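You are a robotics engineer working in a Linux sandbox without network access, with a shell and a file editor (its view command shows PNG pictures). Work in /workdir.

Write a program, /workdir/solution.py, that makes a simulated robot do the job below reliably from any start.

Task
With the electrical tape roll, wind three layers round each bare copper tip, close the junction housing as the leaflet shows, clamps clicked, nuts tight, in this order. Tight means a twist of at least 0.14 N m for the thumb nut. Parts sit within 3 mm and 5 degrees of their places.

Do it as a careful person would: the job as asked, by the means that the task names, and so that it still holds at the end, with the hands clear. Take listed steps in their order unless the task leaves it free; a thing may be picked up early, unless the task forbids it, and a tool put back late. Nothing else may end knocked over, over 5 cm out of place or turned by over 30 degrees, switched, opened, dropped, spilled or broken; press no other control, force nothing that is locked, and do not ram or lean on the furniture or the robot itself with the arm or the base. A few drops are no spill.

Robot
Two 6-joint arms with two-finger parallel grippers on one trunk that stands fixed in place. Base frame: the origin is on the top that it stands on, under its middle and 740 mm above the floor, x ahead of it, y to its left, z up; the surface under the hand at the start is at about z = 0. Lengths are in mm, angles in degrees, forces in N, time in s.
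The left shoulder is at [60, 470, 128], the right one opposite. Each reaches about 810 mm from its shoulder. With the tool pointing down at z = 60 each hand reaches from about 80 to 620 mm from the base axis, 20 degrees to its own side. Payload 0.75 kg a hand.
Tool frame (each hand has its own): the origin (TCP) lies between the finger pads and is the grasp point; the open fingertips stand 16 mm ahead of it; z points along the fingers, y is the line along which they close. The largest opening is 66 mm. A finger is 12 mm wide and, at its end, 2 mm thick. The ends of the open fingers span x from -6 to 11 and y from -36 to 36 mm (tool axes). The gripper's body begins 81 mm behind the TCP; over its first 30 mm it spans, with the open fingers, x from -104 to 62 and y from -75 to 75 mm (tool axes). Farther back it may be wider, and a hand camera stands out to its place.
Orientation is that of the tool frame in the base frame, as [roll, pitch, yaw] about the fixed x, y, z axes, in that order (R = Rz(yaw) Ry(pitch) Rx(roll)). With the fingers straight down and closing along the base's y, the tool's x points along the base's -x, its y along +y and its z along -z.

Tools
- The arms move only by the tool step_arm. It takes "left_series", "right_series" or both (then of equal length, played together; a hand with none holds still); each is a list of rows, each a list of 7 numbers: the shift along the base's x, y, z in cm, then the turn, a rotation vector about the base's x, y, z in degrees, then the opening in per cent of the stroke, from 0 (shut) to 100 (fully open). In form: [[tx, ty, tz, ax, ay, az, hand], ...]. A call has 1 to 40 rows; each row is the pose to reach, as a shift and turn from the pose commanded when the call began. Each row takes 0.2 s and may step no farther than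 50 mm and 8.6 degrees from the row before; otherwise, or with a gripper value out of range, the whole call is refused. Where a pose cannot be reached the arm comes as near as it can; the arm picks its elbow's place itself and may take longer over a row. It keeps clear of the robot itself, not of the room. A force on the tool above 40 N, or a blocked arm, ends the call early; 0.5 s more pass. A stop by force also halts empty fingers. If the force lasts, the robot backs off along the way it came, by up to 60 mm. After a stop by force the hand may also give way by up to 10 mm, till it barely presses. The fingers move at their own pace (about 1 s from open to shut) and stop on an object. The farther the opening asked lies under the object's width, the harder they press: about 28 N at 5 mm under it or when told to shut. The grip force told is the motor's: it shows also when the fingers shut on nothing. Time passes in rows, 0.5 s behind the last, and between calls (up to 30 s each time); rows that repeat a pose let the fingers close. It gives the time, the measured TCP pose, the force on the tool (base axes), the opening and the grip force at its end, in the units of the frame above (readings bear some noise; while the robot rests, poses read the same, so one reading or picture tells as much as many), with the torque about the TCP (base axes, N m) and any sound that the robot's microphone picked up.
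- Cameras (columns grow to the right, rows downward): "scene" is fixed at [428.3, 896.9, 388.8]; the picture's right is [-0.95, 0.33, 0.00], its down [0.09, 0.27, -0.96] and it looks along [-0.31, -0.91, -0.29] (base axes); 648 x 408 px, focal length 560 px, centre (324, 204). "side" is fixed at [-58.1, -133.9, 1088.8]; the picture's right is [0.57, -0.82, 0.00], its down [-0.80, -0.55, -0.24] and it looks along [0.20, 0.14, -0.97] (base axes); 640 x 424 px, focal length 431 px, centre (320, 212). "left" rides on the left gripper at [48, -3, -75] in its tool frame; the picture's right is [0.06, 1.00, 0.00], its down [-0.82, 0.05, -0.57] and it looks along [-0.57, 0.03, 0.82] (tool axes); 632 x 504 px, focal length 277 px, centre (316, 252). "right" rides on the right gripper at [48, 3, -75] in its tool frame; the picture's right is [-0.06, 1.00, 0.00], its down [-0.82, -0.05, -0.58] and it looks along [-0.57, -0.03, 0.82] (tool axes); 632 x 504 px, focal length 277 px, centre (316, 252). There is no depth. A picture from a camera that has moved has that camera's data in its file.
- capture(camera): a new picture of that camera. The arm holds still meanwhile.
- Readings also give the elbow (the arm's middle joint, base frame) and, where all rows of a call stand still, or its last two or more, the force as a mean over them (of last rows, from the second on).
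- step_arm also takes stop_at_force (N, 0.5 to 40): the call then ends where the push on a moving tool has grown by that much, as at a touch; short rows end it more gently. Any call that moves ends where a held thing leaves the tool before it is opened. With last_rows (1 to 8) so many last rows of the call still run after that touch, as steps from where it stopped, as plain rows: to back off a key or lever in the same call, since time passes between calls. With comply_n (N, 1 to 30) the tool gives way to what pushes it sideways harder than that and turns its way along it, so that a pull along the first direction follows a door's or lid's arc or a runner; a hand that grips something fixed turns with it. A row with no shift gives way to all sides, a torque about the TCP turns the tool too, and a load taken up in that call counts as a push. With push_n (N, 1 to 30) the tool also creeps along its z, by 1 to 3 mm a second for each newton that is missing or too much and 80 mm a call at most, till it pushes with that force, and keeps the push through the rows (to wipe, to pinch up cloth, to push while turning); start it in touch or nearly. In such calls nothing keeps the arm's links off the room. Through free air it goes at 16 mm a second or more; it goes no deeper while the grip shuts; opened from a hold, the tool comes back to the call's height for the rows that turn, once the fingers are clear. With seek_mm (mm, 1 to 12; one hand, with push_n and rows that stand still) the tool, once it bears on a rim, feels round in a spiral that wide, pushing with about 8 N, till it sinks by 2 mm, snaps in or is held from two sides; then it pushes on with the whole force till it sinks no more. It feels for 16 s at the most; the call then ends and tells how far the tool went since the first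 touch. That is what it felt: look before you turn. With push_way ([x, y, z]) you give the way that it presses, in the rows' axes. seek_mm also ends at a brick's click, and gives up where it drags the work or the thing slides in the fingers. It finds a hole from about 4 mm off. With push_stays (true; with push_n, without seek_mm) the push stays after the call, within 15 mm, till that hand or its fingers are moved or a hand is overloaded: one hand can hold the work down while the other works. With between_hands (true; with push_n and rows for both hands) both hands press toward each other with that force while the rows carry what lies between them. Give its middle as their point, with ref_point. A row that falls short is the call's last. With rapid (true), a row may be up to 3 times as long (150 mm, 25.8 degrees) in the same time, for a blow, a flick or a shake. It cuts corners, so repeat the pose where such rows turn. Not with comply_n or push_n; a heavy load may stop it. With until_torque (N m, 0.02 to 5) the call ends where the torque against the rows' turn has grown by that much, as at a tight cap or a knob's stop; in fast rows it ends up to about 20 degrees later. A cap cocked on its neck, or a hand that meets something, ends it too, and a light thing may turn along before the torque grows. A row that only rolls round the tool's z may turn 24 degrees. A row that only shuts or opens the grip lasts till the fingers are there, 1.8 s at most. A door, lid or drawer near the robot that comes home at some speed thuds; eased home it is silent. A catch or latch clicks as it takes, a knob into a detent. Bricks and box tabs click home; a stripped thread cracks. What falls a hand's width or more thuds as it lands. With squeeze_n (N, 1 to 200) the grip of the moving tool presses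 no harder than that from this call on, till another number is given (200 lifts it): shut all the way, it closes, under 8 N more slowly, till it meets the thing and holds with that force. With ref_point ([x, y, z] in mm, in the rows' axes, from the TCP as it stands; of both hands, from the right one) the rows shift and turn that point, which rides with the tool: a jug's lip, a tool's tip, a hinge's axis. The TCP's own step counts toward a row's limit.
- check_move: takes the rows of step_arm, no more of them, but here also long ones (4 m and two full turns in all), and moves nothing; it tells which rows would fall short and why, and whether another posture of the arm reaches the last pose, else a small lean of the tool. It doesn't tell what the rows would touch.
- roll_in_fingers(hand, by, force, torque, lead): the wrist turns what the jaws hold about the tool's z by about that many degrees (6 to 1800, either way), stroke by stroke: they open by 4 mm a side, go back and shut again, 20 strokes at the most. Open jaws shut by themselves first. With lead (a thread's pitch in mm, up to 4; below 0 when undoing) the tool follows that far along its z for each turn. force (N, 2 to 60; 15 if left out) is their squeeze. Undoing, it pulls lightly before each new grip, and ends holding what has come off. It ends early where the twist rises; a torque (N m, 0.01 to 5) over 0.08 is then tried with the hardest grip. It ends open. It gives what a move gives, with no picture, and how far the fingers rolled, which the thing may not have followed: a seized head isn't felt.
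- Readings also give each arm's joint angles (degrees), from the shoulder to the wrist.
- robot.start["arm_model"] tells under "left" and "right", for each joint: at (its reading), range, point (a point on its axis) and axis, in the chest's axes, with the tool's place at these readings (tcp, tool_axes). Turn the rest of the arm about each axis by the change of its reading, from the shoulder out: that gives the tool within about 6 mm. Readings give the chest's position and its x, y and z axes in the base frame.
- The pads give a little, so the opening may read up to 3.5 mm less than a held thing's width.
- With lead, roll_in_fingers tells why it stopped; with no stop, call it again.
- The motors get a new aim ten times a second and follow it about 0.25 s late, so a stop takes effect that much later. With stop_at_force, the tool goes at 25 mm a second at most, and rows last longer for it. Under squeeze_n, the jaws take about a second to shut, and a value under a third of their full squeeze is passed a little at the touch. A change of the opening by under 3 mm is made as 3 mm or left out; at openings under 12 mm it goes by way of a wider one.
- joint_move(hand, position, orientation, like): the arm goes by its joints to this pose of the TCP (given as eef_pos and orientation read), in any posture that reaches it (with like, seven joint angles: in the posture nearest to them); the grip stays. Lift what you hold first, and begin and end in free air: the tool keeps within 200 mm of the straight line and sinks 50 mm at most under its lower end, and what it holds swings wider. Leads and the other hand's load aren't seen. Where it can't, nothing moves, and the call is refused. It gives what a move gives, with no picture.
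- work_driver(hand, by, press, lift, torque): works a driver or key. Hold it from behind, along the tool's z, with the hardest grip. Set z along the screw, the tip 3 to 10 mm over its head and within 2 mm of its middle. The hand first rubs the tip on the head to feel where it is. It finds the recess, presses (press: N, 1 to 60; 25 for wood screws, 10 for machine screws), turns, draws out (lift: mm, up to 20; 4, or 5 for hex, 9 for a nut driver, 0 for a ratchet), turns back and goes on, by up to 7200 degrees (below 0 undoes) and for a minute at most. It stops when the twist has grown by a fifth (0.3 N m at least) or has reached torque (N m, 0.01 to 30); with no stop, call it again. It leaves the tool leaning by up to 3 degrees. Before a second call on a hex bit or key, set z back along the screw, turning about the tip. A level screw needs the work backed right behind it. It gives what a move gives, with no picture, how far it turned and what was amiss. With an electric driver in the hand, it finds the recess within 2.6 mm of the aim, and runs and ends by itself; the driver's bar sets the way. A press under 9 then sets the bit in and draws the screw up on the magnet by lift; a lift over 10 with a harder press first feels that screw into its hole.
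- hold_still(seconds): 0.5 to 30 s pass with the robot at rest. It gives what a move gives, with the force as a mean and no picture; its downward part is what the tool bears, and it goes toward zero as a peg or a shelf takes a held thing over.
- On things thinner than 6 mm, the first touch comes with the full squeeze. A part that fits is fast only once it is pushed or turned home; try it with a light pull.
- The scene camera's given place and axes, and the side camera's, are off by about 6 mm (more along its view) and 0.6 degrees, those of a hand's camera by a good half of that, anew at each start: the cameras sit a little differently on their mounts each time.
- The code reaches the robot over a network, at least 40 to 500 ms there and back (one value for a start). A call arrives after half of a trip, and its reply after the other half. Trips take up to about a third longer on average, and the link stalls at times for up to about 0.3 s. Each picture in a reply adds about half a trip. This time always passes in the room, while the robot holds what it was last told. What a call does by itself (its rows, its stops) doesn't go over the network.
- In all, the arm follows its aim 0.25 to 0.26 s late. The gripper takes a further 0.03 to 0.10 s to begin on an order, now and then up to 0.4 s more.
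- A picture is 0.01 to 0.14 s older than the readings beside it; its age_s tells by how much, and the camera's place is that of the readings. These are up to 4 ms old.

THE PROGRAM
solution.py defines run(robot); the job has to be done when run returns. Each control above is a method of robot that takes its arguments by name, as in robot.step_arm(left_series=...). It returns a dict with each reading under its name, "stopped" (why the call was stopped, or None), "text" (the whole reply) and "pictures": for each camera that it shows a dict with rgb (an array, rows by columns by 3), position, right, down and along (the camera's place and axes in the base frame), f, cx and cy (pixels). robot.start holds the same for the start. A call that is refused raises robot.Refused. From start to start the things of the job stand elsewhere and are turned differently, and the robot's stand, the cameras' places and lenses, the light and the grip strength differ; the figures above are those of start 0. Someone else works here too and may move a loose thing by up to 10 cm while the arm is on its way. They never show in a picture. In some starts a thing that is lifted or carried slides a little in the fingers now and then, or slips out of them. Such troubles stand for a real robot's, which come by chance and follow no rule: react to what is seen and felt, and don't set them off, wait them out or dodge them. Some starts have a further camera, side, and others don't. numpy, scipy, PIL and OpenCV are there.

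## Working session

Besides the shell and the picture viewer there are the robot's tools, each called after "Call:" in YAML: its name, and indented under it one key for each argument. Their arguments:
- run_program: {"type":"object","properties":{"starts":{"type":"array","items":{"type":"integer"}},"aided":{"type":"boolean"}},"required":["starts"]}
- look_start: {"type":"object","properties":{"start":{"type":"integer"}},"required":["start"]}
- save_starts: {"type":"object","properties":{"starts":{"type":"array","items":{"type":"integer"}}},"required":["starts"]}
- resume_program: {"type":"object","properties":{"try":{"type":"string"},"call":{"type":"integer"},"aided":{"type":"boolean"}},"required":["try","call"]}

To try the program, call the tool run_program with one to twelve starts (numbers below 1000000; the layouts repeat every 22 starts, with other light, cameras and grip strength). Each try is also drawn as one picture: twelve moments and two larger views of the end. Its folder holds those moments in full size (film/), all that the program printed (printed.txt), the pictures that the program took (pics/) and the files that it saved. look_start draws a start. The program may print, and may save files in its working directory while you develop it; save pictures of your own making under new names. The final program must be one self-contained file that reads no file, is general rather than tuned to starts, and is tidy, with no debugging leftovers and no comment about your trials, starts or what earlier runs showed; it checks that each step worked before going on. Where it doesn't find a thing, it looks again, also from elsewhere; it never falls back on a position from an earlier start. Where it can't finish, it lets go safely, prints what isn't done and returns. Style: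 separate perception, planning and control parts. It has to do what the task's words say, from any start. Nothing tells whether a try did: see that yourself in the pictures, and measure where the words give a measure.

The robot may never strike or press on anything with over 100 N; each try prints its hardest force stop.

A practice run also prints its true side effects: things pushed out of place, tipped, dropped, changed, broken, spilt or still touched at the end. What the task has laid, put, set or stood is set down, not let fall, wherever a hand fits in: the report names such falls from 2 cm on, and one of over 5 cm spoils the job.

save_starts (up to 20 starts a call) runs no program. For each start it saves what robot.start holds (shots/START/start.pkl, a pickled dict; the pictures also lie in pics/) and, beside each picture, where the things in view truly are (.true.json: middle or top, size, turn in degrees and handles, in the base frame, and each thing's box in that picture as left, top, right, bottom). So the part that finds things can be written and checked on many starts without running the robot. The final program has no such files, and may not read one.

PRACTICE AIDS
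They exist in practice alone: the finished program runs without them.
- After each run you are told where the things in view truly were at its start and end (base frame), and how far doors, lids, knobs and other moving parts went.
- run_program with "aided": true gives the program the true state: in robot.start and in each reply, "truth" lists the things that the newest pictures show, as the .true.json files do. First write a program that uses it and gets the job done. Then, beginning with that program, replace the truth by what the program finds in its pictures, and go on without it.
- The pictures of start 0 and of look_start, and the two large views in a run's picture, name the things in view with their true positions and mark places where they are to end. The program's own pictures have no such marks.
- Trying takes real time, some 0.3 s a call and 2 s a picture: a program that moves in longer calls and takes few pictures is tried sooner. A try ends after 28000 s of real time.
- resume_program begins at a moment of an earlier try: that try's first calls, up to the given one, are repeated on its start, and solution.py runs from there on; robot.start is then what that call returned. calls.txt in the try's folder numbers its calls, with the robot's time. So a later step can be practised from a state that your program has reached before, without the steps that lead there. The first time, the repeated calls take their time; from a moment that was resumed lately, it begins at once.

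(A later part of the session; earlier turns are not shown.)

```bash
cd /workdir; sed -n '/^H /,$p' runs/008_start22/trace.txt | cut -c1-260
```

```text
H [178.4   3.4   0. ] 1.026369562822694 [('lead clamp', array([ 73.1, 169.6,   7.8])), ('thumb nut', array([305. ,  25.2,   7.8])), ('lead clamp', array([ 84.5, 292.2,   6.2])), ('thumb nut', array([  59.1, -272.9,    7.5])), ('tape roll', array([ 122. , -218.
#22 l bend [167.8  70.7 139.3] t 90.4
   housing [-0.87 -0.18 -0.31  0.24 -0.2   0.01] 0.80 354
#23 l bend [167.4  70.9  81.2] t 94.9
   housing [ 0.08  0.43 -1.42  0.15 -0.15 -0.2 ] 0.84 307
bend 30 miss [-0.4 -2.6  0.3 -0.2  0.  -0.3] [168.2  39.4  81. ] F [-1.4  9.8  2. ] M [-0.01  0.02 -0.06] gap 0.0
[25.8, 0.0]
bend 60 miss [-0.5 -2.4 -0.4 -0.1  0.1 -0.3] [168.6  20.3  66.8] F [-1.7  8.8  2.3] M [ 0.2   0.06 -0.13] gap 0.0
[56.0, 0.0]
bend 85 miss [-1.  -0.3 -2.8 -0.   0.  -0.1] [169.3  10.   51. ] F [-1.1  8.9  4.2] M [ 0.16  0.08 -0.02] gap 0.0
[79.5, 0.0]
bend 92 miss [-0.6  0.8 -4.2  0.6  0.3 -0.2] [168.9   8.1  46.7] F [0.6 1.5 6.2] M [ 0.11  0.05 -0.02] gap 0.0
[85.1, 0.0]
bend 98 miss [-0.9  1.2 -5.1  0.8 -0.  -0.2] [169.2   7.5  42.8] F [-1.1  3.1  7.3] M [-0.04  0.01  0.1 ] gap 0.0
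[90.0, 0.0]
#24 l bent [169.1   8.8  99.4] t 115.8
[0.0, 90.0]
#25 r bend [194.3 -66.  137.7] t 128.6
   housing [-0.42  0.27 -0.27 -0.04 -0.19  0.12] 0.94 387
#26 r bend [197.6 -65.3  81.9] t 136.6
   housing [-0.31  0.09 -0.63  0.02 -0.1  -0.04] 0.89 196
bend 30 miss [ 0.3  3.1  2.1  0.6 -0.2 -0.3] [196.7 -33.   79.2] F [-3.  -9.9  1.6] M [-0.02  0.02  0.06] gap 0.0
[25.9, 90.0]
bend 60 miss [ 0.2  3.6  1.1  0.5 -0.2 -0.3] [196.4 -14.6  65.4] F [-1.6 -9.5  2.7] M [-0.1   0.06  0.06] gap 0.0
[56.7, 90.0]
bend 85 miss [-0.9  1.4 -0.8  0.2 -0.3  0.1] [197.4  -4.2  49. ] F [-2.  -8.6  4.3] M [-0.1   0.04  0.02] gap 0.0
[81.7, 90.0]
bend 92 miss [-0.9  0.1 -1.2  0.1  0.1 -0. ] [197.4  -2.1  43.8] F [ 0.3 -2.4  7. ] M [-0.04  0.03  0.  ] gap 0.0
[88.7, 90.0]
bend 98 miss [-0.8 -0.6 -5.  -0.2  0.1 -0. ] [197.3  -1.3  42.8] F [-0.2 -3.4 10.8] M [-0.12  0.08  0.05] gap 0.0
[90.0, 90.0]
#27 r bent [196.5  -2.5  97.9] t 158.8
[90.0, 90.0]
plan_carry lead clamp [ 73.1 169.6   7.8] -> -107.2 left [176.4 115.8  21.9] (40, array([ 0.1, -0.8, -0.7])) 0.0s
plan_carry lead clamp [ 84.5 292.2   6.2] -> -101.9 left [176.4 115.8  21.9] (40, array([ 0.1, -0.7, -0.7])) 0.0s
plan_stopover lead clamp [ 73.1 169.6   7.8] -> 14.0 left [300.  80.   8.] (20, array([-0.,  0., -1.])) 5.5s
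plan_stopover lead clamp [ 84.5 292.2   6.2] -> 15.0 left [300.  80.   8.] (40, array([-0.,  0., -1.])) 3.7s
#28 l track [ 86.  287.3  60.2] t 178.4
   fit lead clamp  [ 2.8  0.6  1.1 -0.9 -0.6  0.4] 0.88 150
#29 l track [ 88.3 286.4  44.2] t 181.4
   fit lead clamp  [-0.  -0.1  0.2 -0.3 -0.3  0.1] 0.93 166
#30 l look_at_held [ 87.6 287.2  44.7] t 188.9
   fit lead clamp held [ 0.1 -0.5 -0.1 -0.1  0.  -0.1] 0.94 120
#31 l look_at_held [297.3  75.4  44.2] t 198.0
   fit lead clamp held [ 0.   0.1  0.2  0.8 -0.7  0.3] 0.98 123
   housing [ 0.54  0.44 -0.59 -0.37 -0.5   0.1 ] 0.87 247
plan_carry lead clamp [ 73.1 169.6   7.8] -> -107.2 left [176.4 115.8  21.9] (40, array([ 0.1, -0.8, -0.7])) 0.0s
plan_carry lead clamp [300.4  79.6   7.9] -> 15.0 left [176.4 115.8  21.9] (40, array([-0.4, -0.7, -0.6])) 0.0s
#32 l track [303.7  85.9  61.1] t 213.3
   fit lead clamp  [-0.5 -0.9  2.3 -0.7  0.5 -0.2] 0.97 185
#33 l track [302.7  85.   46.6] t 219.9
   fit lead clamp  [-0.1  0.1  0.2 -0.2  0.1  0. ] 0.97 183
#34 l look_at_held [302.9  83.8  46.3] t 234.1
   fit lead clamp held [-0.2 -0.4  0.3 -0.2  0.2  0.2] 0.83 111
#35 l look_at_held [176.7 102.6  58.8] t 242.9
   fit lead clamp held [ 0.1 -0.   0.2  0.6 -0.1 -0.1] 0.95 127
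   housing [-0.8   0.06 -1.26 -0.79 -0.07 -0.1 ] 0.84 92
#36 l look_at_held [176.8 103.9  43. ] t 251.9
   fit lead clamp held [ 0.  -0.   0.  -0.  -0.1 -0. ] 0.92 119
   housing [-0.89 -0.04 -0.97 -0.74 -0.09 -0.08] 0.83 85
#37 l look_at_held [176.8 103.6  43.2] t 260.1
   fit lead clamp held [ 0.   0.  -0.   0.  -0.4 -0.1] 0.93 122
   housing [-1.02  0.04 -1.01 -0.74 -0.15 -0.1 ] 0.83 86
#38 l look_at_held [176.7 103.6  43.2] t 268.4
   fit lead clamp held [-0.1 -0.   0.  -0.   0.4  0.1] 0.91 119
   housing [-0.91  0.09 -0.84 -0.79 -0.13 -0.11] 0.85 88
  >> 274.6 l stopped in row 2 (left hand): the force on the tool passed its limit at 40 N (the readings are from after the stop); the commanded pose is now the measured one
#39 l look_at_held [176.9 103.9  43.4] t 274.6
   fit lead clamp held [ 0.   0.  -0.   0.  -0.3 -0.1] 0.95 124
   housing [-0.95 -0.05 -1.18 -0.8  -0.11 -0.06] 0.85 88
clamp z 10: [ 0.2  0.4 15.5  0.1 -0.2 -0. ] [176.7 103.6  43.4] F [-1.4  4.  13.3] M [-0.27 -0.57 -0.02] gap 39.4
clamp z 7: [ 0.1  0.2 15.2 -0.1 -0.3  0.2] [176.6 103.4  43.2] F [-1.3  6.2 18.6] M [-0.47 -0.44 -0.09] gap 39.4
clamp z 4: [ 0.1  0.1 15.  -0.3 -0.3  0.2] [176.6 103.4  43.1] F [-1.7  1.6 20.2] M [-0.33 -0.33  0.18] gap 39.4
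#40 l look_at_held [176.6 103.4  43.1] t 288.8
   fit lead clamp held [-0.  -0.   0.  -0.1  0.3  0.1] 0.92 121
clamp z 1: [ 0.   0.  14.9 -0.4 -0.   0.3] [176.6 103.3  42.9] F [-1.1  7.2 23.6] M [-0.52  0.42  0.07] gap 39.4
clamp z -2: [ 0.   0.  14.9 -0.5 -0.   0.3] [176.6 103.3  42.9] F [ 0.1  7.3 28.1] M [-0.6   0.55  0.09] gap 39.4
#41 l look_at_held [176.6 103.3  42.9] t 294.5
   fit lead clamp held [-0.   0.  -0.   0.   0.2  0.1] 0.92 121
clamp z -6: [ 0.  -0.2 14.8 -0.6  0.2  0.4] [176.6 103.1  42.8] F [ 0.8  3.9 34.6] M [-0.52  0.78  0.22] gap 39.4
clamp z -10: [ 0.  -0.3 14.6 -0.8  0.2  0.3] [176.7 103.   42.7] F [-1.   6.4 39.2] M [-0.72  0.64  0.09] gap 39.4
  >> 304.8 l stopped in row 13 (left hand): the force on the tool passed its limit at 43 N (the readings are from after the stop); the commanded pose is now the measured one
clamp z -15: [ 0.2 -0.1 14.9 -0.8  0.1  0.3] [176.8 103.2  43. ] F [-0.5  1.1  0.4] M [-0.02 -0.06  0.  ] gap 39.4
#42 l look_at_held [176.8 103.2  43. ] t 304.8
   fit lead clamp held [ 0.1  0.  -0.  -0.  -0.5 -0.1] 0.94 124
#43 l after [177.7  98.6  88.5] t 308.7
[{'name': 'lead clamp', 'centre': [79.0, 167.0, 8.0], 'size': [16.0, 40.0, 20.0], 'yaw': 93.0, 'tilt': 90, 'foot_top_z': [0.0, 16.0]}, {'name': 'lead clamp', 'centre': [180.0, 112.0, 23.0], 'size': [16.0, 40.0, 20.0], 'yaw': -89.0, 'tilt': 0, 'foot_top_z': [13
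plan_carry lead clamp [ 73.1 169.6   7.8] -> -107.2 left [ 180.4 -109.1   21.9] (40, array([ 0.1, -0.8, -0.7])) 0.0s
plan_stopover lead clamp [ 73.1 169.6   7.8] -> 14.0 left [300. -40.   8.] (20, array([-0.,  0., -1.])) 6.2s
#44 l track [ 58.1 169.1  63.6] t 322.5
   fit lead clamp  [ 1.6  0.5 -0.4  1.3  0.3 -0.5] 0.90 180
#45 l track [ 58.3 168.7  44.3] t 328.2
   fit lead clamp  [ 0.1  0.3  1.1  1.4 -0.5  0.1] 0.95 186
#46 l look_at_held [ 58.6 169.7  45.7] t 338.5
   fit lead clamp held [ 0.4  0.2 -0.   0.   0.1  0.5] 0.97 115
#47 l look_at_held [309.1 -26.2  43.7] t 354.9
   fit lead clamp held [ 0.1  0.  -0.2 -0.1 -0.2 -0.3] 0.94 113
   housing [-3.56  0.27 -7.34  0.25 -0.37  0.02] 0.89 68
plan_carry lead clamp [300.6 -41.5  12.2] -> 14.2 right [ 180.4 -109.1   21.9] (40, array([-0.7,  0.4, -0.6])) 0.0s
#48 r track [306.5 -44.2  66.4] t 388.2
   fit lead clamp  [-0.9  2.3 -3.   0.6  0.6  3.1] 0.97 186
#49 r track [304.9 -41.7  45.3] t 393.9
   fit lead clamp  [ 0.   0.2  0.3 -0.1  0.3  0.1] 0.98 184
#50 r look_at_held [304.2 -42.1  44.9] t 401.0
   fit lead clamp held [-0.2  0.1  0.3 -0.   0.3  0.5] 0.89 119
#51 r look_at_held [180.5 -96.9  58. ] t 411.9
   fit lead clamp held [ 0.2  0.   0.  -0.4 -0.9  0.2] 0.92 121
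   housing [-0.02 -0.74 -1.42  0.78  0.09  0.22] 0.81 93
#52 r look_at_held [179.4 -97.1  42.9] t 420.7
   fit lead clamp held [-0.1  0.   0.   0.1  0.3 -0. ] 0.92 121
   housing [-0.21 -0.64 -1.33  0.67 -0.03  0.08] 0.86 89
#53 r look_at_held [179.4 -97.1  42.7] t 429.0
   fit lead clamp held [ 0.1  0.   0.   0.  -0.5  0.1] 0.92 121
   housing [-0.08 -0.73 -1.2   0.72 -0.    0.11] 0.85 88
#54 r look_at_held [179.4 -97.   42.8] t 437.3
   fit lead clamp held [-0.  -0.  -0.  -0.   0.2 -0. ] 0.90 119
   housing [-0.18 -0.84 -1.27  0.7  -0.04  0.13] 0.84 87
#55 r look_at_held [179.4 -97.   42.7] t 445.6
   fit lead clamp held [-0.   0.   0.  -0.   0.2 -0. ] 0.90 119
   housing [-0.11 -0.89 -1.14  0.69 -0.02  0.07] 0.82 84
  >> 450.8 r stopped in row 2 (right hand): the force on the tool passed its limit at 41 N (the readings are from after the stop); the commanded pose is now the measured one
clamp z 10: [-0.7 -0.1 15.  -0.1 -0.2  0.1] [179.4 -97.5  42.6] F [-0.8 -3.7  8.1] M [ 0.3  -0.07  0.35] gap 39.7
clamp z 7: [-0.9  1.7 15.9  0.3 -0.1 -0. ] [179.2 -95.8  43.5] F [-2.2 -6.8  7.6] M [0.22 0.09 0.19] gap 39.7
clamp z 4: [-0.9  1.7 15.9  0.3 -0.1 -0. ] [179.2 -95.8  43.5] F [-0.7 -1.3 13.4] M [0.37 0.02 0.09] gap 39.7
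#56 r look_at_held [179.2 -95.8  43.5] t 456.6
   fit lead clamp held [ 0.1  0.   0.   0.  -0.4  0.1] 0.93 123
clamp z 1: [-1.   1.7 15.9  0.3 -0.5  0. ] [179.1 -95.8  43.5] F [-1.1 -6.7 15.1] M [ 0.31 -0.32  0.24] gap 39.7
clamp z -2: [-1.   1.8 15.8  0.4 -0.5  0.1] [179.1 -95.7  43.4] F [-2.8 -6.  19.5] M [ 0.39 -0.22  0.25] gap 39.7
#57 r look_at_held [179.1 -95.7  43.4] t 462.5
   fit lead clamp held [-0.  -0.   0.  -0.   0.1 -0. ] 0.92 121
clamp z -6: [-1.1  1.9 15.5  0.7 -0.4 -0. ] [179.1 -95.7  43.2] F [-2.3 -4.7 24.9] M [ 0.46 -0.17  0.11] gap 39.7
clamp z -10: [-1.1  1.9 15.4  1.  -0.4 -0.1] [179.1 -95.7  43.1] F [ -3.4 -11.4  28.6] M [0.73 0.03 0.27] gap 39.7
clamp z -15: [-1.1  1.9 15.4  1.  -0.4 -0.1] [179.1 -95.7  43.1] F [-2.9 -6.1 35.3] M [0.76 0.28 0.13] gap 39.7
#58 r look_at_held [179.1 -95.7  43.1] t 473.9
   fit lead clamp held [ 0.   0.  -0.  -0.  -0.2  0. ] 0.90 119
#59 r after [183.2 -91.9  89.4] t 477.9
[{'name': 'lead clamp', 'centre': [180.0, -112.0, 23.0], 'size': [16.0, 40.0, 20.0], 'yaw': 91.0, 'tilt': 0, 'foot_top_z': [13.0, 33.0]}, {'name': 'lead clamp', 'centre': [180.0, 112.0, 23.0], 'size': [16.0, 40.0, 20.0], 'yaw': -89.0, 'tilt': 0, 'foot_top_z': 
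plan_carry cover [206.1 315.    9.4] -> 20.0 left [178.4   3.4  57.6] (30, array([ 0.,  0., -1.])) 0.0s
#60 l track [204.4 312.7  63.9] t 487.3
   fit cover  [-0.  -0.6  1.4 -0.2  0.4  0.2] 0.96 157
#61 l track [205.3 310.1  49.4] t 490.6
   fit cover  [-0.2 -0.6  0.3  0.2 -0.1 -0. ] 0.99 112
#62 l look_at_held [204.  310.7  49.1] t 504.3
   fit cover held [ 0.1  0.3  0.5 -0.2 -0.  -0. ] 0.96 85
#63 l look_at_held [177.7  -0.7  99.6] t 514.9
   fit cover held [ 0.   0.2 -0.  -0.1  0.2 -0.1] 0.98 87
   housing [0. 0. 0. 0. 0. 0.] 0.00 0
#64 l look_at_held [178.4  -0.5  84. ] t 524.4
   fit cover held [-0.1  0.1  0.2  0.   0.1 -0.1] 0.87 78
   housing [ 0.6   0.82 -0.93  0.23  0.27  0.28] 0.59 19
#65 l look_at_held [178.7  -1.2  84.5] t 532.8
   fit cover held [ 0.  -0.6 -0.2  0.3 -0.2  0.2] 0.97 86
   housing [ 0.61  0.84 -0.97  0.24  0.25  0.27] 0.50 15
#66 l look_at_held [178.6  -0.6  84.5] t 541.1
   fit cover held [-0.   0.5  0.1 -0.2  0.2 -0.2] 0.97 87
   housing [ 0.56  0.75 -0.84  0.21  0.32  0.3 ] 0.45 14
#67 l look_at_held [178.5  -1.   84.4] t 549.8
   fit cover held [-0.   0.1  0.1 -0.   0.  -0. ] 0.92 82
   housing [ 0.66  0.84 -0.94  0.24  0.25  0.28] 0.50 15
cover z 10: [ 0.9 -1.2 11.6 -0.3 -0.2  0.2] [179.4  -2.3  81.9] F [ 0.  -0.5  1.8] M [-0.09  0.02 -0.07] gap 31.0
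cover z 7: [ 0.4 -0.8  8.6 -0.2  0.   0.1] [178.9  -1.9  78.8] F [0.  0.4 1.7] M [0.01 0.02 0.03] gap 31.0
#68 l look_at_held [178.9  -1.9  78.8] t 553.3
   fit cover held [ 0.  -0.3 -0.1  0.1 -0.1  0.1] 0.97 86
cover z 4: [-0.  -1.1  6.1 -0.1 -0.1 -0.1] [178.5  -1.9  76.4] F [ 0.2 -1.3  1. ] M [0.07 0.01 0.08] gap 31.0
cover z 1: [ 1.  -0.6  2.9 -0.3  0.   0.1] [179.6  -1.3  73.3] F [-0.6  0.6  1.6] M [-0.01 -0.05 -0.09] gap 31.0
cover z -2: [ 0.7 -0.9  1.8 -0.4 -0.1  0.2] [179.2  -1.6  72.2] F [ 1.  -0.1  3.7] M [ 0.2   0.14 -0.08] gap 31.0
#69 l look_at_held [179.2  -1.6  72.2] t 558.2
   fit cover held [ 0.  -0.1  0.   0.   0.1 -0. ] 0.94 85
cover z -5: [ 0.7 -1.4  1.2 -0.6  0.   0.1] [179.2  -1.9  71.6] F [ 0.1 -0.5  9.7] M [ 0.25  0.3  -0.12] gap 31.0
#70 l after [179.3  -3.  111.6] t 563.9
[{'name': 'junction cover', 'centre': [179.0, -1.0, 58.0], 'size': [150.0, 80.0, 20.0], 'yaw': -90.0, 'tilt': 0, 'foot_top_z': [48.0, 68.0]}]
plan_carry thumb nut [305.   25.2   7.8] -> -7.3 left [177.2  67.4  58.9] (22, array([ 0.,  0., -1.])) 1.5s
plan_carry thumb nut [  59.1 -272.9    7.5] -> -7.3 right [177.2  67.4  58.9] (22, array([ 0.,  0., -1.])) 0.8s
plan_stopover thumb nut [305.   25.2   7.8] -> -inf None None None 304.9s
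plan_stopover thumb nut [  59.1 -272.9    7.5] -> -inf None None None 210.3s
```

```bash
cd /workdir && ls . src dev runs && wc -l src/*.py && cat src/00_geometry.py
```

```text
.:
__pycache__
build.sh
dev
pics
runs
shots
solution.py
src
start0
tools.py

dev:
P4.pkl
P4g.pkl
ba.py
base0.py
collect005.py
dims.py
ed.py
fing.pkl
fing.py
fric.py
geo.py
head.py
kin.pkl
kin.py
kin2.py
kin3.py
lib.py
tri.py
x1.py
x2.py
x3.py

runs:
003_start0
004_start0
005_start0
005_start4
005_start9
006_start0
007_start22
007_start23
007_start24
008_start22

src:
00_geometry.py
10_perception.py
14_parts.py
18_errors.py
20_planning.py
30_control.py
40_workbench.py
  151 src/00_geometry.py
  309 src/10_perception.py
  244 src/14_parts.py
   76 src/18_errors.py
  208 src/20_planning.py
  175 src/30_control.py
  229 src/40_workbench.py
 1392 total
"""Tape two wire joints, bend them flat and close their junction housing.

Lengths are in mm, angles in degrees, forces in N. Poses are in the base frame unless
said otherwise. The file has five parts: geometry, perception, planning, control, the job.
"""
import itertools
from collections import namedtuple

import cv2
import numpy as np
from scipy.linalg import block_diag
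from scipy.ndimage import gaussian_filter1d
from scipy.spatial.transform import Rotation


class Trouble(Exception):
    """A step could not be done."""


# ======================================================================================
# Geometry: poses, and the measures of the robot and of the things
# ======================================================================================

X, Y, Z = np.eye(3)


def rot(vector):
    return Rotation.from_rotvec(np.asarray(vector, float), degrees=True).as_matrix()


def rotvec(matrix):
    return Rotation.from_matrix(matrix).as_rotvec(degrees=True)


def unit(vectors):
    return vectors / np.maximum(np.linalg.norm(vectors, axis=-1, keepdims=True), 1e-9)


def wrap(angle, period=360.0):
    return (angle + period / 2) % period - period / 2


def bearing(vector):
    return np.degrees(np.arctan2(vector[1], vector[0]))


def pointing_down(yaw=0.0, pitch=0.0):
    """Tool axes with the fingers down. At yaw 0 the hand's camera looks along +x, and a
    positive pitch turns it further down."""
    return rot(Z * yaw) @ rot(Y * pitch) @ np.diag([-1.0, 1.0, -1.0])


class Pose:
    def __init__(self, p=(0, 0, 0), R=np.eye(3)):
        self.p = np.array(p, float)
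        self.R = np.array(R, float)

    def __matmul__(self, other):
        return Pose(self(other.p), self.R @ other.R)

    def __call__(self, points):
        return np.asarray(points, float) @ self.R.T + self.p

    def inv(self):
        return Pose(-self.R.T @ self.p, self.R.T)

    def shifted(self, shift):
        return Pose(self.p + shift, self.R)

    def moved(self, twist):
        """Shifted by twist[:3] and turned about its own origin by twist[3:]."""
        return Pose(self.p + twist[:3], rot(twist[3:]) @ self.R)

    def twist_to(self, other):
        return np.r_[other.p - self.p, rotvec(other.R @ self.R.T)]

    @property
    def yaw(self):
        return bearing(self.R[:, 0])


def lying(x, y, yaw=0.0, z=0.0):
    return Pose((x, y, z), rot(Z * yaw))


class Chain:
    """Kinematics of one arm: waist, shoulder, elbow, forearm roll, wrist pitch, tool roll."""

    UPPER_ARM, FOREARM, HAND = 305.94, 300.0, 199.7
    LOW = np.array([-172.0, -88.0, 14.0, -172.0, 12.0, -171.0])
    HIGH = np.array([172.0, 79.0, 172.0, 172.0, 123.0, 171.0])

    def __init__(self, side):
        self.shoulder = np.array([60.0, 470.0 * side, 128.0])

    def joints(self, pose):
        a, b = self.UPPER_ARM, self.FOREARM
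        wrist = pose.p - self.HAND * pose.R[:, 2] - self.shoulder
        elbow = np.arccos(np.clip((wrist @ wrist - a * a - b * b) / (2 * a * b), -1, 1))
        lean = (np.arctan2(np.hypot(*wrist[:2]), wrist[2])
                - np.arctan2(b * np.sin(elbow), a + b * np.cos(elbow)))
        waist, lean, elbow = bearing(wrist), np.degrees(lean), np.degrees(elbow)
        m = (rot(Z * waist) @ rot(Y * (lean + elbow))).T @ pose.R
        return np.r_[waist, lean, elbow, bearing(m[:, 2]),
                     np.degrees(np.arccos(np.clip(m[2, 2], -1, 1))),
                     bearing((-m[2, 0], m[2, 1]))]

    def links(self, q):
        """The tool's pose, and each joint's axis and a point on it."""
        waist = rot(Z * q[0])
        upper, fore = waist @ rot(Y * q[1]), waist @ rot(Y * (q[1] + q[2]))
        rolled = fore @ rot(Z * q[3])
        tool = rolled @ rot(Y * q[4]) @ rot(Z * q[5])
        elbow = self.shoulder + self.UPPER_ARM * upper[:, 2]
        wrist = elbow + self.FOREARM * fore[:, 2]
        axes = np.array([Z, waist[:, 1], waist[:, 1], fore[:, 2], rolled[:, 1], tool[:, 2]])
        points = np.array([self.shoulder, self.shoulder, elbow, wrist, wrist, wrist])
        return Pose(wrist + self.HAND * tool[:, 2], tool), axes, points

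    def pose(self, q):
        return self.links(q)[0]

    def jacobian(self, q):
        """The tool's twist for one degree of each joint."""
        tool, axes, points = self.links(q)
        return np.vstack([np.radians(np.cross(axes, tool.p - points)).T, axes.T])

    def gravity(self, q):
        """The torque of the arm's weight on each joint, in N m."""
        tool, axes, points = self.links(q)
        masses = [((points[1] + points[2]) / 2, 0.8, 1), ((points[2] + points[3]) / 2, 0.75, 2),
                  (points[3] + 80 * tool.R[:, 2], 0.9, 5)]
        return np.array([sum(axes[i] @ np.cross(at - points[i], -9.81e-3 * kg * Z)
                             for at, kg, last in masses if i <= last) for i in range(6)])

    def margin(self, pose):
        """How many degrees the joints stay within their limits; negative if out of reach."""
        q = self.joints(pose)
        return min((q - self.LOW).min(), (self.HIGH - q).min())


# The housing's frame lies on the table under its middle, with y along the lead.
BOARD = np.array([60.0, 160.0, 11.9])          # half width, half length, height
BOX = np.array([40.0, 75.0, 47.6])
BOX_INSIDE = np.array([36.4, 71.45])
STUD_Y, STUD_TOP = 64.0, 58.5
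PIN_X, PIN_Y, PIN_TOP = 12.0, 112.5, 22.8
JOINT_PIVOT = np.array([-14.0, 45.0, 24.0])    # the other one lies opposite
JOINT_LENGTH, COPPER_LENGTH = 78.0, 12.5

FINGERTIP = 16.2                               # ahead of the TCP
```

```bash
cd /workdir && cat src/10_perception.py
```

```text
# ======================================================================================
# Perception
# ======================================================================================

def sample(image, pixels):
    pixels = np.asarray(pixels, np.float32)
    return cv2.remap(image, pixels[..., 0], pixels[..., 1], cv2.INTER_LINEAR,
                     borderMode=cv2.BORDER_REPLICATE)


def soft_step(value, at, width):
    return 0.5 + 0.5 * np.tanh((value - at) / width)


def table_colour(colour):
    """The colour of the green table top: that of the greenest part of the picture."""
    pixels = cv2.blur(colour, (5, 5))[::4, ::4].reshape(-1, 3)
    pixels = pixels[pixels.mean(1) > 0.5 * np.percentile(pixels.mean(1), 80)]
    logs = np.log(pixels + 8)
    greenness = logs[:, 1] - 0.7 * logs[:, 0] - 0.3 * logs[:, 2]
    return np.median(pixels[greenness > np.percentile(greenness, 95) - 0.06], axis=0)


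class View:
    """A picture, with the pose of the tool that carried the camera and the camera's mount.
    Its colours are balanced on the table top."""

    TABLE = np.array([98.0, 122.0, 108.0])

    def __init__(self, picture, tool, mount, gap, posture=None):
        self.rgb = np.asarray(picture["rgb"])
        self.f = picture["f"]
        self.centre = np.array([picture["cx"], picture["cy"]]) - 0.5
        self.size = np.array(self.rgb.shape[1::-1])
        self.tool, self.mount, self.gap, self.posture = tool, mount, gap, posture
        colour = cv2.GaussianBlur(self.rgb.astype(np.float32), (0, 0), 0.6)
        self.colour = colour * (self.TABLE / table_colour(colour)).astype(np.float32)
        self.grey = self.colour.mean(2)
        logs = np.log(self.colour + 8)
        self.redness = logs[..., 0] - logs[..., 1]
        yellowness = (logs[..., 0] + logs[..., 1]) / 2 - logs[..., 2]
        self.yellow = soft_step(yellowness - 1.3 * np.maximum(self.redness, 0), 0.36, 0.15)
        self.brown = soft_step(self.redness, 0.05, 0.06)
        self.not_table = soft_step(self.redness, -0.115, 0.035)
        self.hidden = np.zeros(self.grey.shape, np.float32)

    @property
    def camera(self):
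        return self.tool @ self.mount

    def pixels(self, in_camera):
        return self.f * in_camera[..., :2] / np.maximum(in_camera[..., 2:], 1e-3) + self.centre

    def project(self, points):
        return self.pixels(self.camera.inv()(points))

    def on_plane(self, pixels, z):
        rays = (np.asarray(pixels, float) - self.centre) / self.f
        rays = np.concatenate([rays, np.ones_like(rays[..., :1])], -1) @ self.camera.R.T
        return self.camera.p + rays * (z - self.camera.p[2]) / np.minimum(rays[..., 2:], -1e-3)

    def shows(self, pixels, border=3):
        inside = ((pixels > border) & (pixels < self.size - 1 - border)).all(-1)
        flat = np.clip(pixels, -10, 2000).reshape(-1, pixels.shape[-2], 2)
        return inside & (sample(self.hidden, flat).reshape(inside.shape) < 0.1)

    def hide(self, corners_in_camera, grow=3):
        """Leave the picture of a convex body out of all searches."""
        hull = cv2.convexHull(np.clip(self.pixels(corners_in_camera), -4000, 4000).astype(np.int32))
        cv2.fillConvexPoly(self.hidden, hull, 1.0)
        cv2.polylines(self.hidden, [hull], True, 1.0, 2 * grow + 1)

    def hide_fingers(self):
        self.hidden[:] = 0
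        for part, side in itertools.product(FINGER_PARTS, (1, -1)):
            self.hide(self.mount.inv()((part + Y * self.gap / 2) * (1, side, 1)))


# ---- Fitting the edges of a known shape to a picture

Edges = namedtuple("Edges", "points tangents outward")
Fit = namedtuple("Fit", "x information support count")


def line(a, b, outward, count):
    a, b = np.asarray(a, float), np.asarray(b, float)
    steps = (np.arange(count)[:, None] + 0.5) / count
    return Edges(a + steps * (b - a), np.tile(unit(b - a), (count, 1)),
                 np.tile(np.asarray(outward, float), (count, 1)))


def polygon(corners, z, spacing):
    """The edges of a level polygon whose corners run anticlockwise."""
    corners = np.c_[np.asarray(corners, float), np.full(len(corners), z)]
    return joined(line(a, b, unit(np.cross(b - a, Z)), max(2, int(np.linalg.norm(b - a) / spacing)))
                  for a, b in zip(corners, np.roll(corners, -1, 0)))


def rectangle(x, y, z, spacing):
    return polygon([(x, y), (-x, y), (-x, -y), (x, -y)], z, spacing)


def circle(centre, radius, count):
    angles = np.linspace(0, 2 * np.pi, count, endpoint=False)
    outward = np.c_[np.cos(angles), np.sin(angles), np.zeros(count)]
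    return Edges(np.asarray(centre, float) + radius * outward, np.cross(Z, outward), outward)


def joined(parts):
    return Edges(*map(np.concatenate, zip(*parts)))


def subset(edges, keep):
    return Edges(*(part[keep] for part in edges))


def facing(edges, eye):
    return ((eye - edges.points) * edges.outward).sum(1) > 0


def hits(points, eye, boxes, since):
    """Whether the lines from the points (0) to the eye (1) meet a box beyond `since`."""
    rays = eye - points
    rays = np.where(np.abs(rays) < 1e-9, 1e-9, rays)
    hit = np.zeros(len(rays), bool)
    for low, high in boxes:
        a, b = (np.add(low, 0.1) - points) / rays, (np.subtract(high, 0.1) - points) / rays
        hit |= np.maximum(a, b).min(1) > np.maximum(np.minimum(a, b).max(1), since)
    return hit


def unblocked(edges, eye, boxes):
    """The edges that none of the boxes (low corner, high corner) hides from the eye."""
    return subset(edges, ~hits(edges.points, eye, boxes, 0))


def silhouette(edges, eye, boxes):
    """Those of the boxes' edges that have the background on one side."""
    aside = unit(np.cross(edges.tangents, eye - edges.points))
    one, other = (hits(edges.points + k * aside, eye, boxes, -np.inf) for k in (0.5, -0.5))
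    return subset(edges._replace(outward=np.where(one[:, None], -aside, aside)), one != other)


def prism(corners, low, high, spacing):
    return joined([polygon(corners, low, spacing), polygon(corners, high, spacing)]
                  + [line((*each, low), (*each, high), unit(np.array([*each, 0.0])),
                          max(2, int((high - low) / spacing))) for each in corners])


def drum_outline(radius, half_height, eye):
    near, far = np.sign(eye[2]) * half_height * Z, -np.sign(eye[2]) * half_height * Z
    top, foot = circle(near, radius, 60), circle(far, radius, 60)
    return joined([subset(top, ~facing(top, eye)), subset(foot, facing(foot, eye))])


def placed(pose, edges):
    return Edges(pose(edges.points), edges.tangents @ pose.R.T, edges.outward @ pose.R.T)


def match_edges(view, pose, edges, reach, inside):
    """Search across each edge for its picture: for a fall of the image `inside` on the way
    out if that is given, else for any change of colour."""
    at = pose(edges.points)
    pixels = view.pixels(at)
    along = unit(view.pixels(pose(edges.points + 0.1 * edges.tangents)) - pixels)
    across = along[:, ::-1] * (-1, 1)
    out = view.pixels(pose(edges.points + 0.1 * edges.outward)) - pixels
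    across *= np.where((across * out).sum(1) < 0, -1, 1)[:, None]
    steps = np.arange(-reach - 0.5, reach + 0.51, 0.5)
    strips = np.clip(pixels[:, None] + steps[:, None] * across[:, None], -10, 2000)
    profile = sum(sample(view.colour if inside is None else inside,
                         strips + k * along[:, None]) for k in (-1, 0, 1)) / 3
    slope = gaussian_filter1d(profile, max(1.2, reach / 10), axis=1, order=1)
    score = np.linalg.norm(slope, axis=2) / 1.5 if inside is None else -slope / 0.02
    score = score * view.shows(strips)
    best = score[:, 1:-1].argmax(1) + 1
    left, peak, right = (score[np.arange(len(best)), best + k] for k in (-1, 0, 1))
    offset = steps[best] + 0.25 * (left - right) / np.minimum(left - 2 * peak + right, -1e-6)
    seen = (at[:, 2] > 15) & view.shows(pixels[None])[0]
    found = seen & (peak > 1) & (peak >= left) & (peak >= right)
    return seen, found, pixels + offset[:, None] * across, across


def fit_shape(view, place, spread, stages, x=None):
    """Fit the parameters x of a shape's pose in the camera, place(x), with the prior
    covariance `spread` about zero. A stage is (edges for an eye, reach in pixels, inside)."""
    prior = np.linalg.inv(spread)
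    x = np.zeros(len(prior)) if x is None else np.array(x, float)
    failed = Fit(x, np.zeros_like(prior), 0.0, 0)
    for shape, reach, inside in stages:
        edges = shape(place(x).inv().p)
        if len(edges.points) < 8:
            return failed
        seen, found, pixels, across = match_edges(view, place(x), edges, reach, inside)
        if found.sum() < 8:
            return failed
        points, pixels, across = edges.points[found], pixels[found], across[found]

        def misses(at):
            return ((view.pixels(place(at)(points)) - pixels) * across).sum(1)

        noise = max(0.45, reach / 6)
        for scale in (3, 2, 1, 1):
            miss = misses(x)
            slope = np.array([(misses(x + step) - miss) / 0.01 for step in 0.01 * np.eye(len(x))])
            weight = 1 / (noise ** 2 + (miss / scale) ** 2)
            information = slope * weight @ slope.T / 4
            x = x - np.linalg.solve(information + prior, slope * weight @ miss / 4 + prior @ x)
    close = int((np.abs(misses(x)) < 0.8).sum())
    return Fit(x, information, close / seen.sum(), close)


def spread_of(*sigmas):
    return np.diag(np.square(np.array(sigmas, float)))


# ---- The hand's camera against the fingers

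# Outline of a finger in the tool frame, with y counted outward from its pad:
# two points, the direction out of the finger, and the number of samples.
FINGER_LINES = [((8.93, 2.29, 16.23), (18.95, 23.04, -32.66), (0, 1, 0.4), 24),
                ((-1.76, 0.21, 13.4), (-23.91, 6.42, -47.21), (-0.3, -1, 0), 24),
                ((8.41, -0.04, 16.27), (0.67, -0.11, 16.15), (0, -1, 0.2), 10),
                ((9.56, 7.84, -55.03), (-2.98, 7.34, -55.27), (0, 1, 0), 12)]
FINGER_PARTS = [np.array([(-1, 0, 16.2), (9, 0, 16.2), (-1, 2.3, 16.2), (9, 2.3, 16.2),
                          (-24, 6.4, -47), (19, 6.4, -47), (19, 23, -33), (19, 30, -47),
                          (-24, 30, -47)]),
                np.array(list(itertools.product((-28, 26), (5, 45), (-42, -62))))]


def finger_edges(gap, lines):
    one = joined(line(*each) for each in lines)
    one = one._replace(points=one.points + Y * gap / 2)
    return joined([one, Edges(*(part * (1, -1, 1) for part in one))])


def fit_mount(views):
    """The camera's pose in the tool frame, from the open fingers' outline in several views."""
    view = views[0]
    view.hidden[:] = 0
    darkness = -0.5 * np.log(np.median([each.grey for each in views], axis=0) + 10)
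    flanks = finger_edges(view.gap, FINGER_LINES[:2])
    outline = finger_edges(view.gap, FINGER_LINES)
    brightness = np.exp(-2 * darkness) / -100
    stages = ([(lambda eye: flanks, reach, darkness) for reach in (30, 20, 10)]
              + [(lambda eye: outline, 8, darkness)]
              + [(lambda eye: outline, reach, brightness) for reach in (4, 3, 2)])
    fit = fit_shape(view, lambda x: view.mount.moved(x).inv(),
                    spread_of(3, 3, 3, 0.35, 0.35, 0.35), stages)
    return view.mount.moved(fit.x), fit


# ---- The housing

BOARD_TOP = rectangle(*BOARD, 4)
BOARD_FOOT = rectangle(*BOARD[:2], 0, 4)
HOUSING_EDGES = joined([BOARD_TOP, BOARD_FOOT, rectangle(*BOX[:2], BOARD[2], 3)])
RIM_EDGES = joined([rectangle(*BOX, 3), rectangle(*BOX_INSIDE, BOX[2], 3)])
HOUSING_BODIES = [(BOARD * (-1, -1, 0), BOARD)] + [
    (np.minimum(a, b), np.maximum(a, b)) for s in (1, -1) for a, b in (
        ((s * BOX_INSIDE[0], -BOX[1], 0), BOX * (s, 1, 1)),
        ((-BOX[0], s * BOX_INSIDE[1], 0), BOX * (1, s, 1)))]


def board_outline(eye):
    return unblocked(joined([subset(BOARD_TOP, ~facing(BOARD_TOP, eye)),
                             subset(BOARD_FOOT, facing(BOARD_FOOT, eye))]), eye, HOUSING_BODIES)


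def fit_tool_to_housing(view, housing, spread, covered=False):
    """The twist from the view's tool pose to the one from which the housing looks so."""
    edges = HOUSING_EDGES if covered else joined([HOUSING_EDGES, RIM_EDGES])
    sigmas = np.sqrt(np.diag(spread))
    reach = 3 * view.f * np.hypot(np.radians(sigmas[3:].max()),
                                  sigmas[:3].max() / view.camera.p[2])
    stages = [(board_outline, r, view.brown) for r in (45, 30, 15, 8) if r < 1.6 * reach]
    stages += [(lambda eye: unblocked(edges, eye, HOUSING_BODIES), r, None) for r in (5, 3, 2)]
    return fit_shape(view, lambda x: (view.tool.moved(x) @ view.mount).inv() @ housing,
                     spread, stages)


def top_view(view, image, z, grid):
    """An image of the view as seen from above on the level z, and where it is known."""
    in_camera = view.camera.inv()(np.dstack([*grid, np.full(grid[0].shape, z)]))
    pixels = np.clip(view.pixels(in_camera), -10, 2000)
    return sample(image, pixels), view.shows(pixels) & (in_camera[..., 2] > 20)


def find_housing(view):
    """The rough pose of the wooden board with the box on it, and how well it matches."""
    cell = 4.0
    xs, ys = np.arange(-250, 750, cell), np.arange(-800, 800, cell)
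    woody, known = top_view(view, view.brown, BOARD[2], np.meshgrid(xs, ys))
    evidence = ((2 * woody - 1) * known).astype(np.float32)
    offsets = np.dstack(np.meshgrid(*[np.arange(-50, 51) * cell] * 2))
    best = (-np.inf, None)
    for yaw in range(-90, 90, 4):
        local = np.abs(offsets @ rot(Z * yaw)[:2, :2])
        board = (local < BOARD[:2]).all(2)
        bare = board & ~(local < BOX[:2] + 8).all(2)
        around = (local < BOARD[:2] + 20).all(2) & ~board
        score = cv2.filter2D(evidence, -1, (bare / bare.sum() - around / around.sum()) / 2,
                             borderType=cv2.BORDER_CONSTANT)
        row, column = np.unravel_index(score.argmax(), score.shape)
        if score.max() > best[0]:
            best = (score.max(), lying(xs[column], ys[row], yaw))
    return best
```

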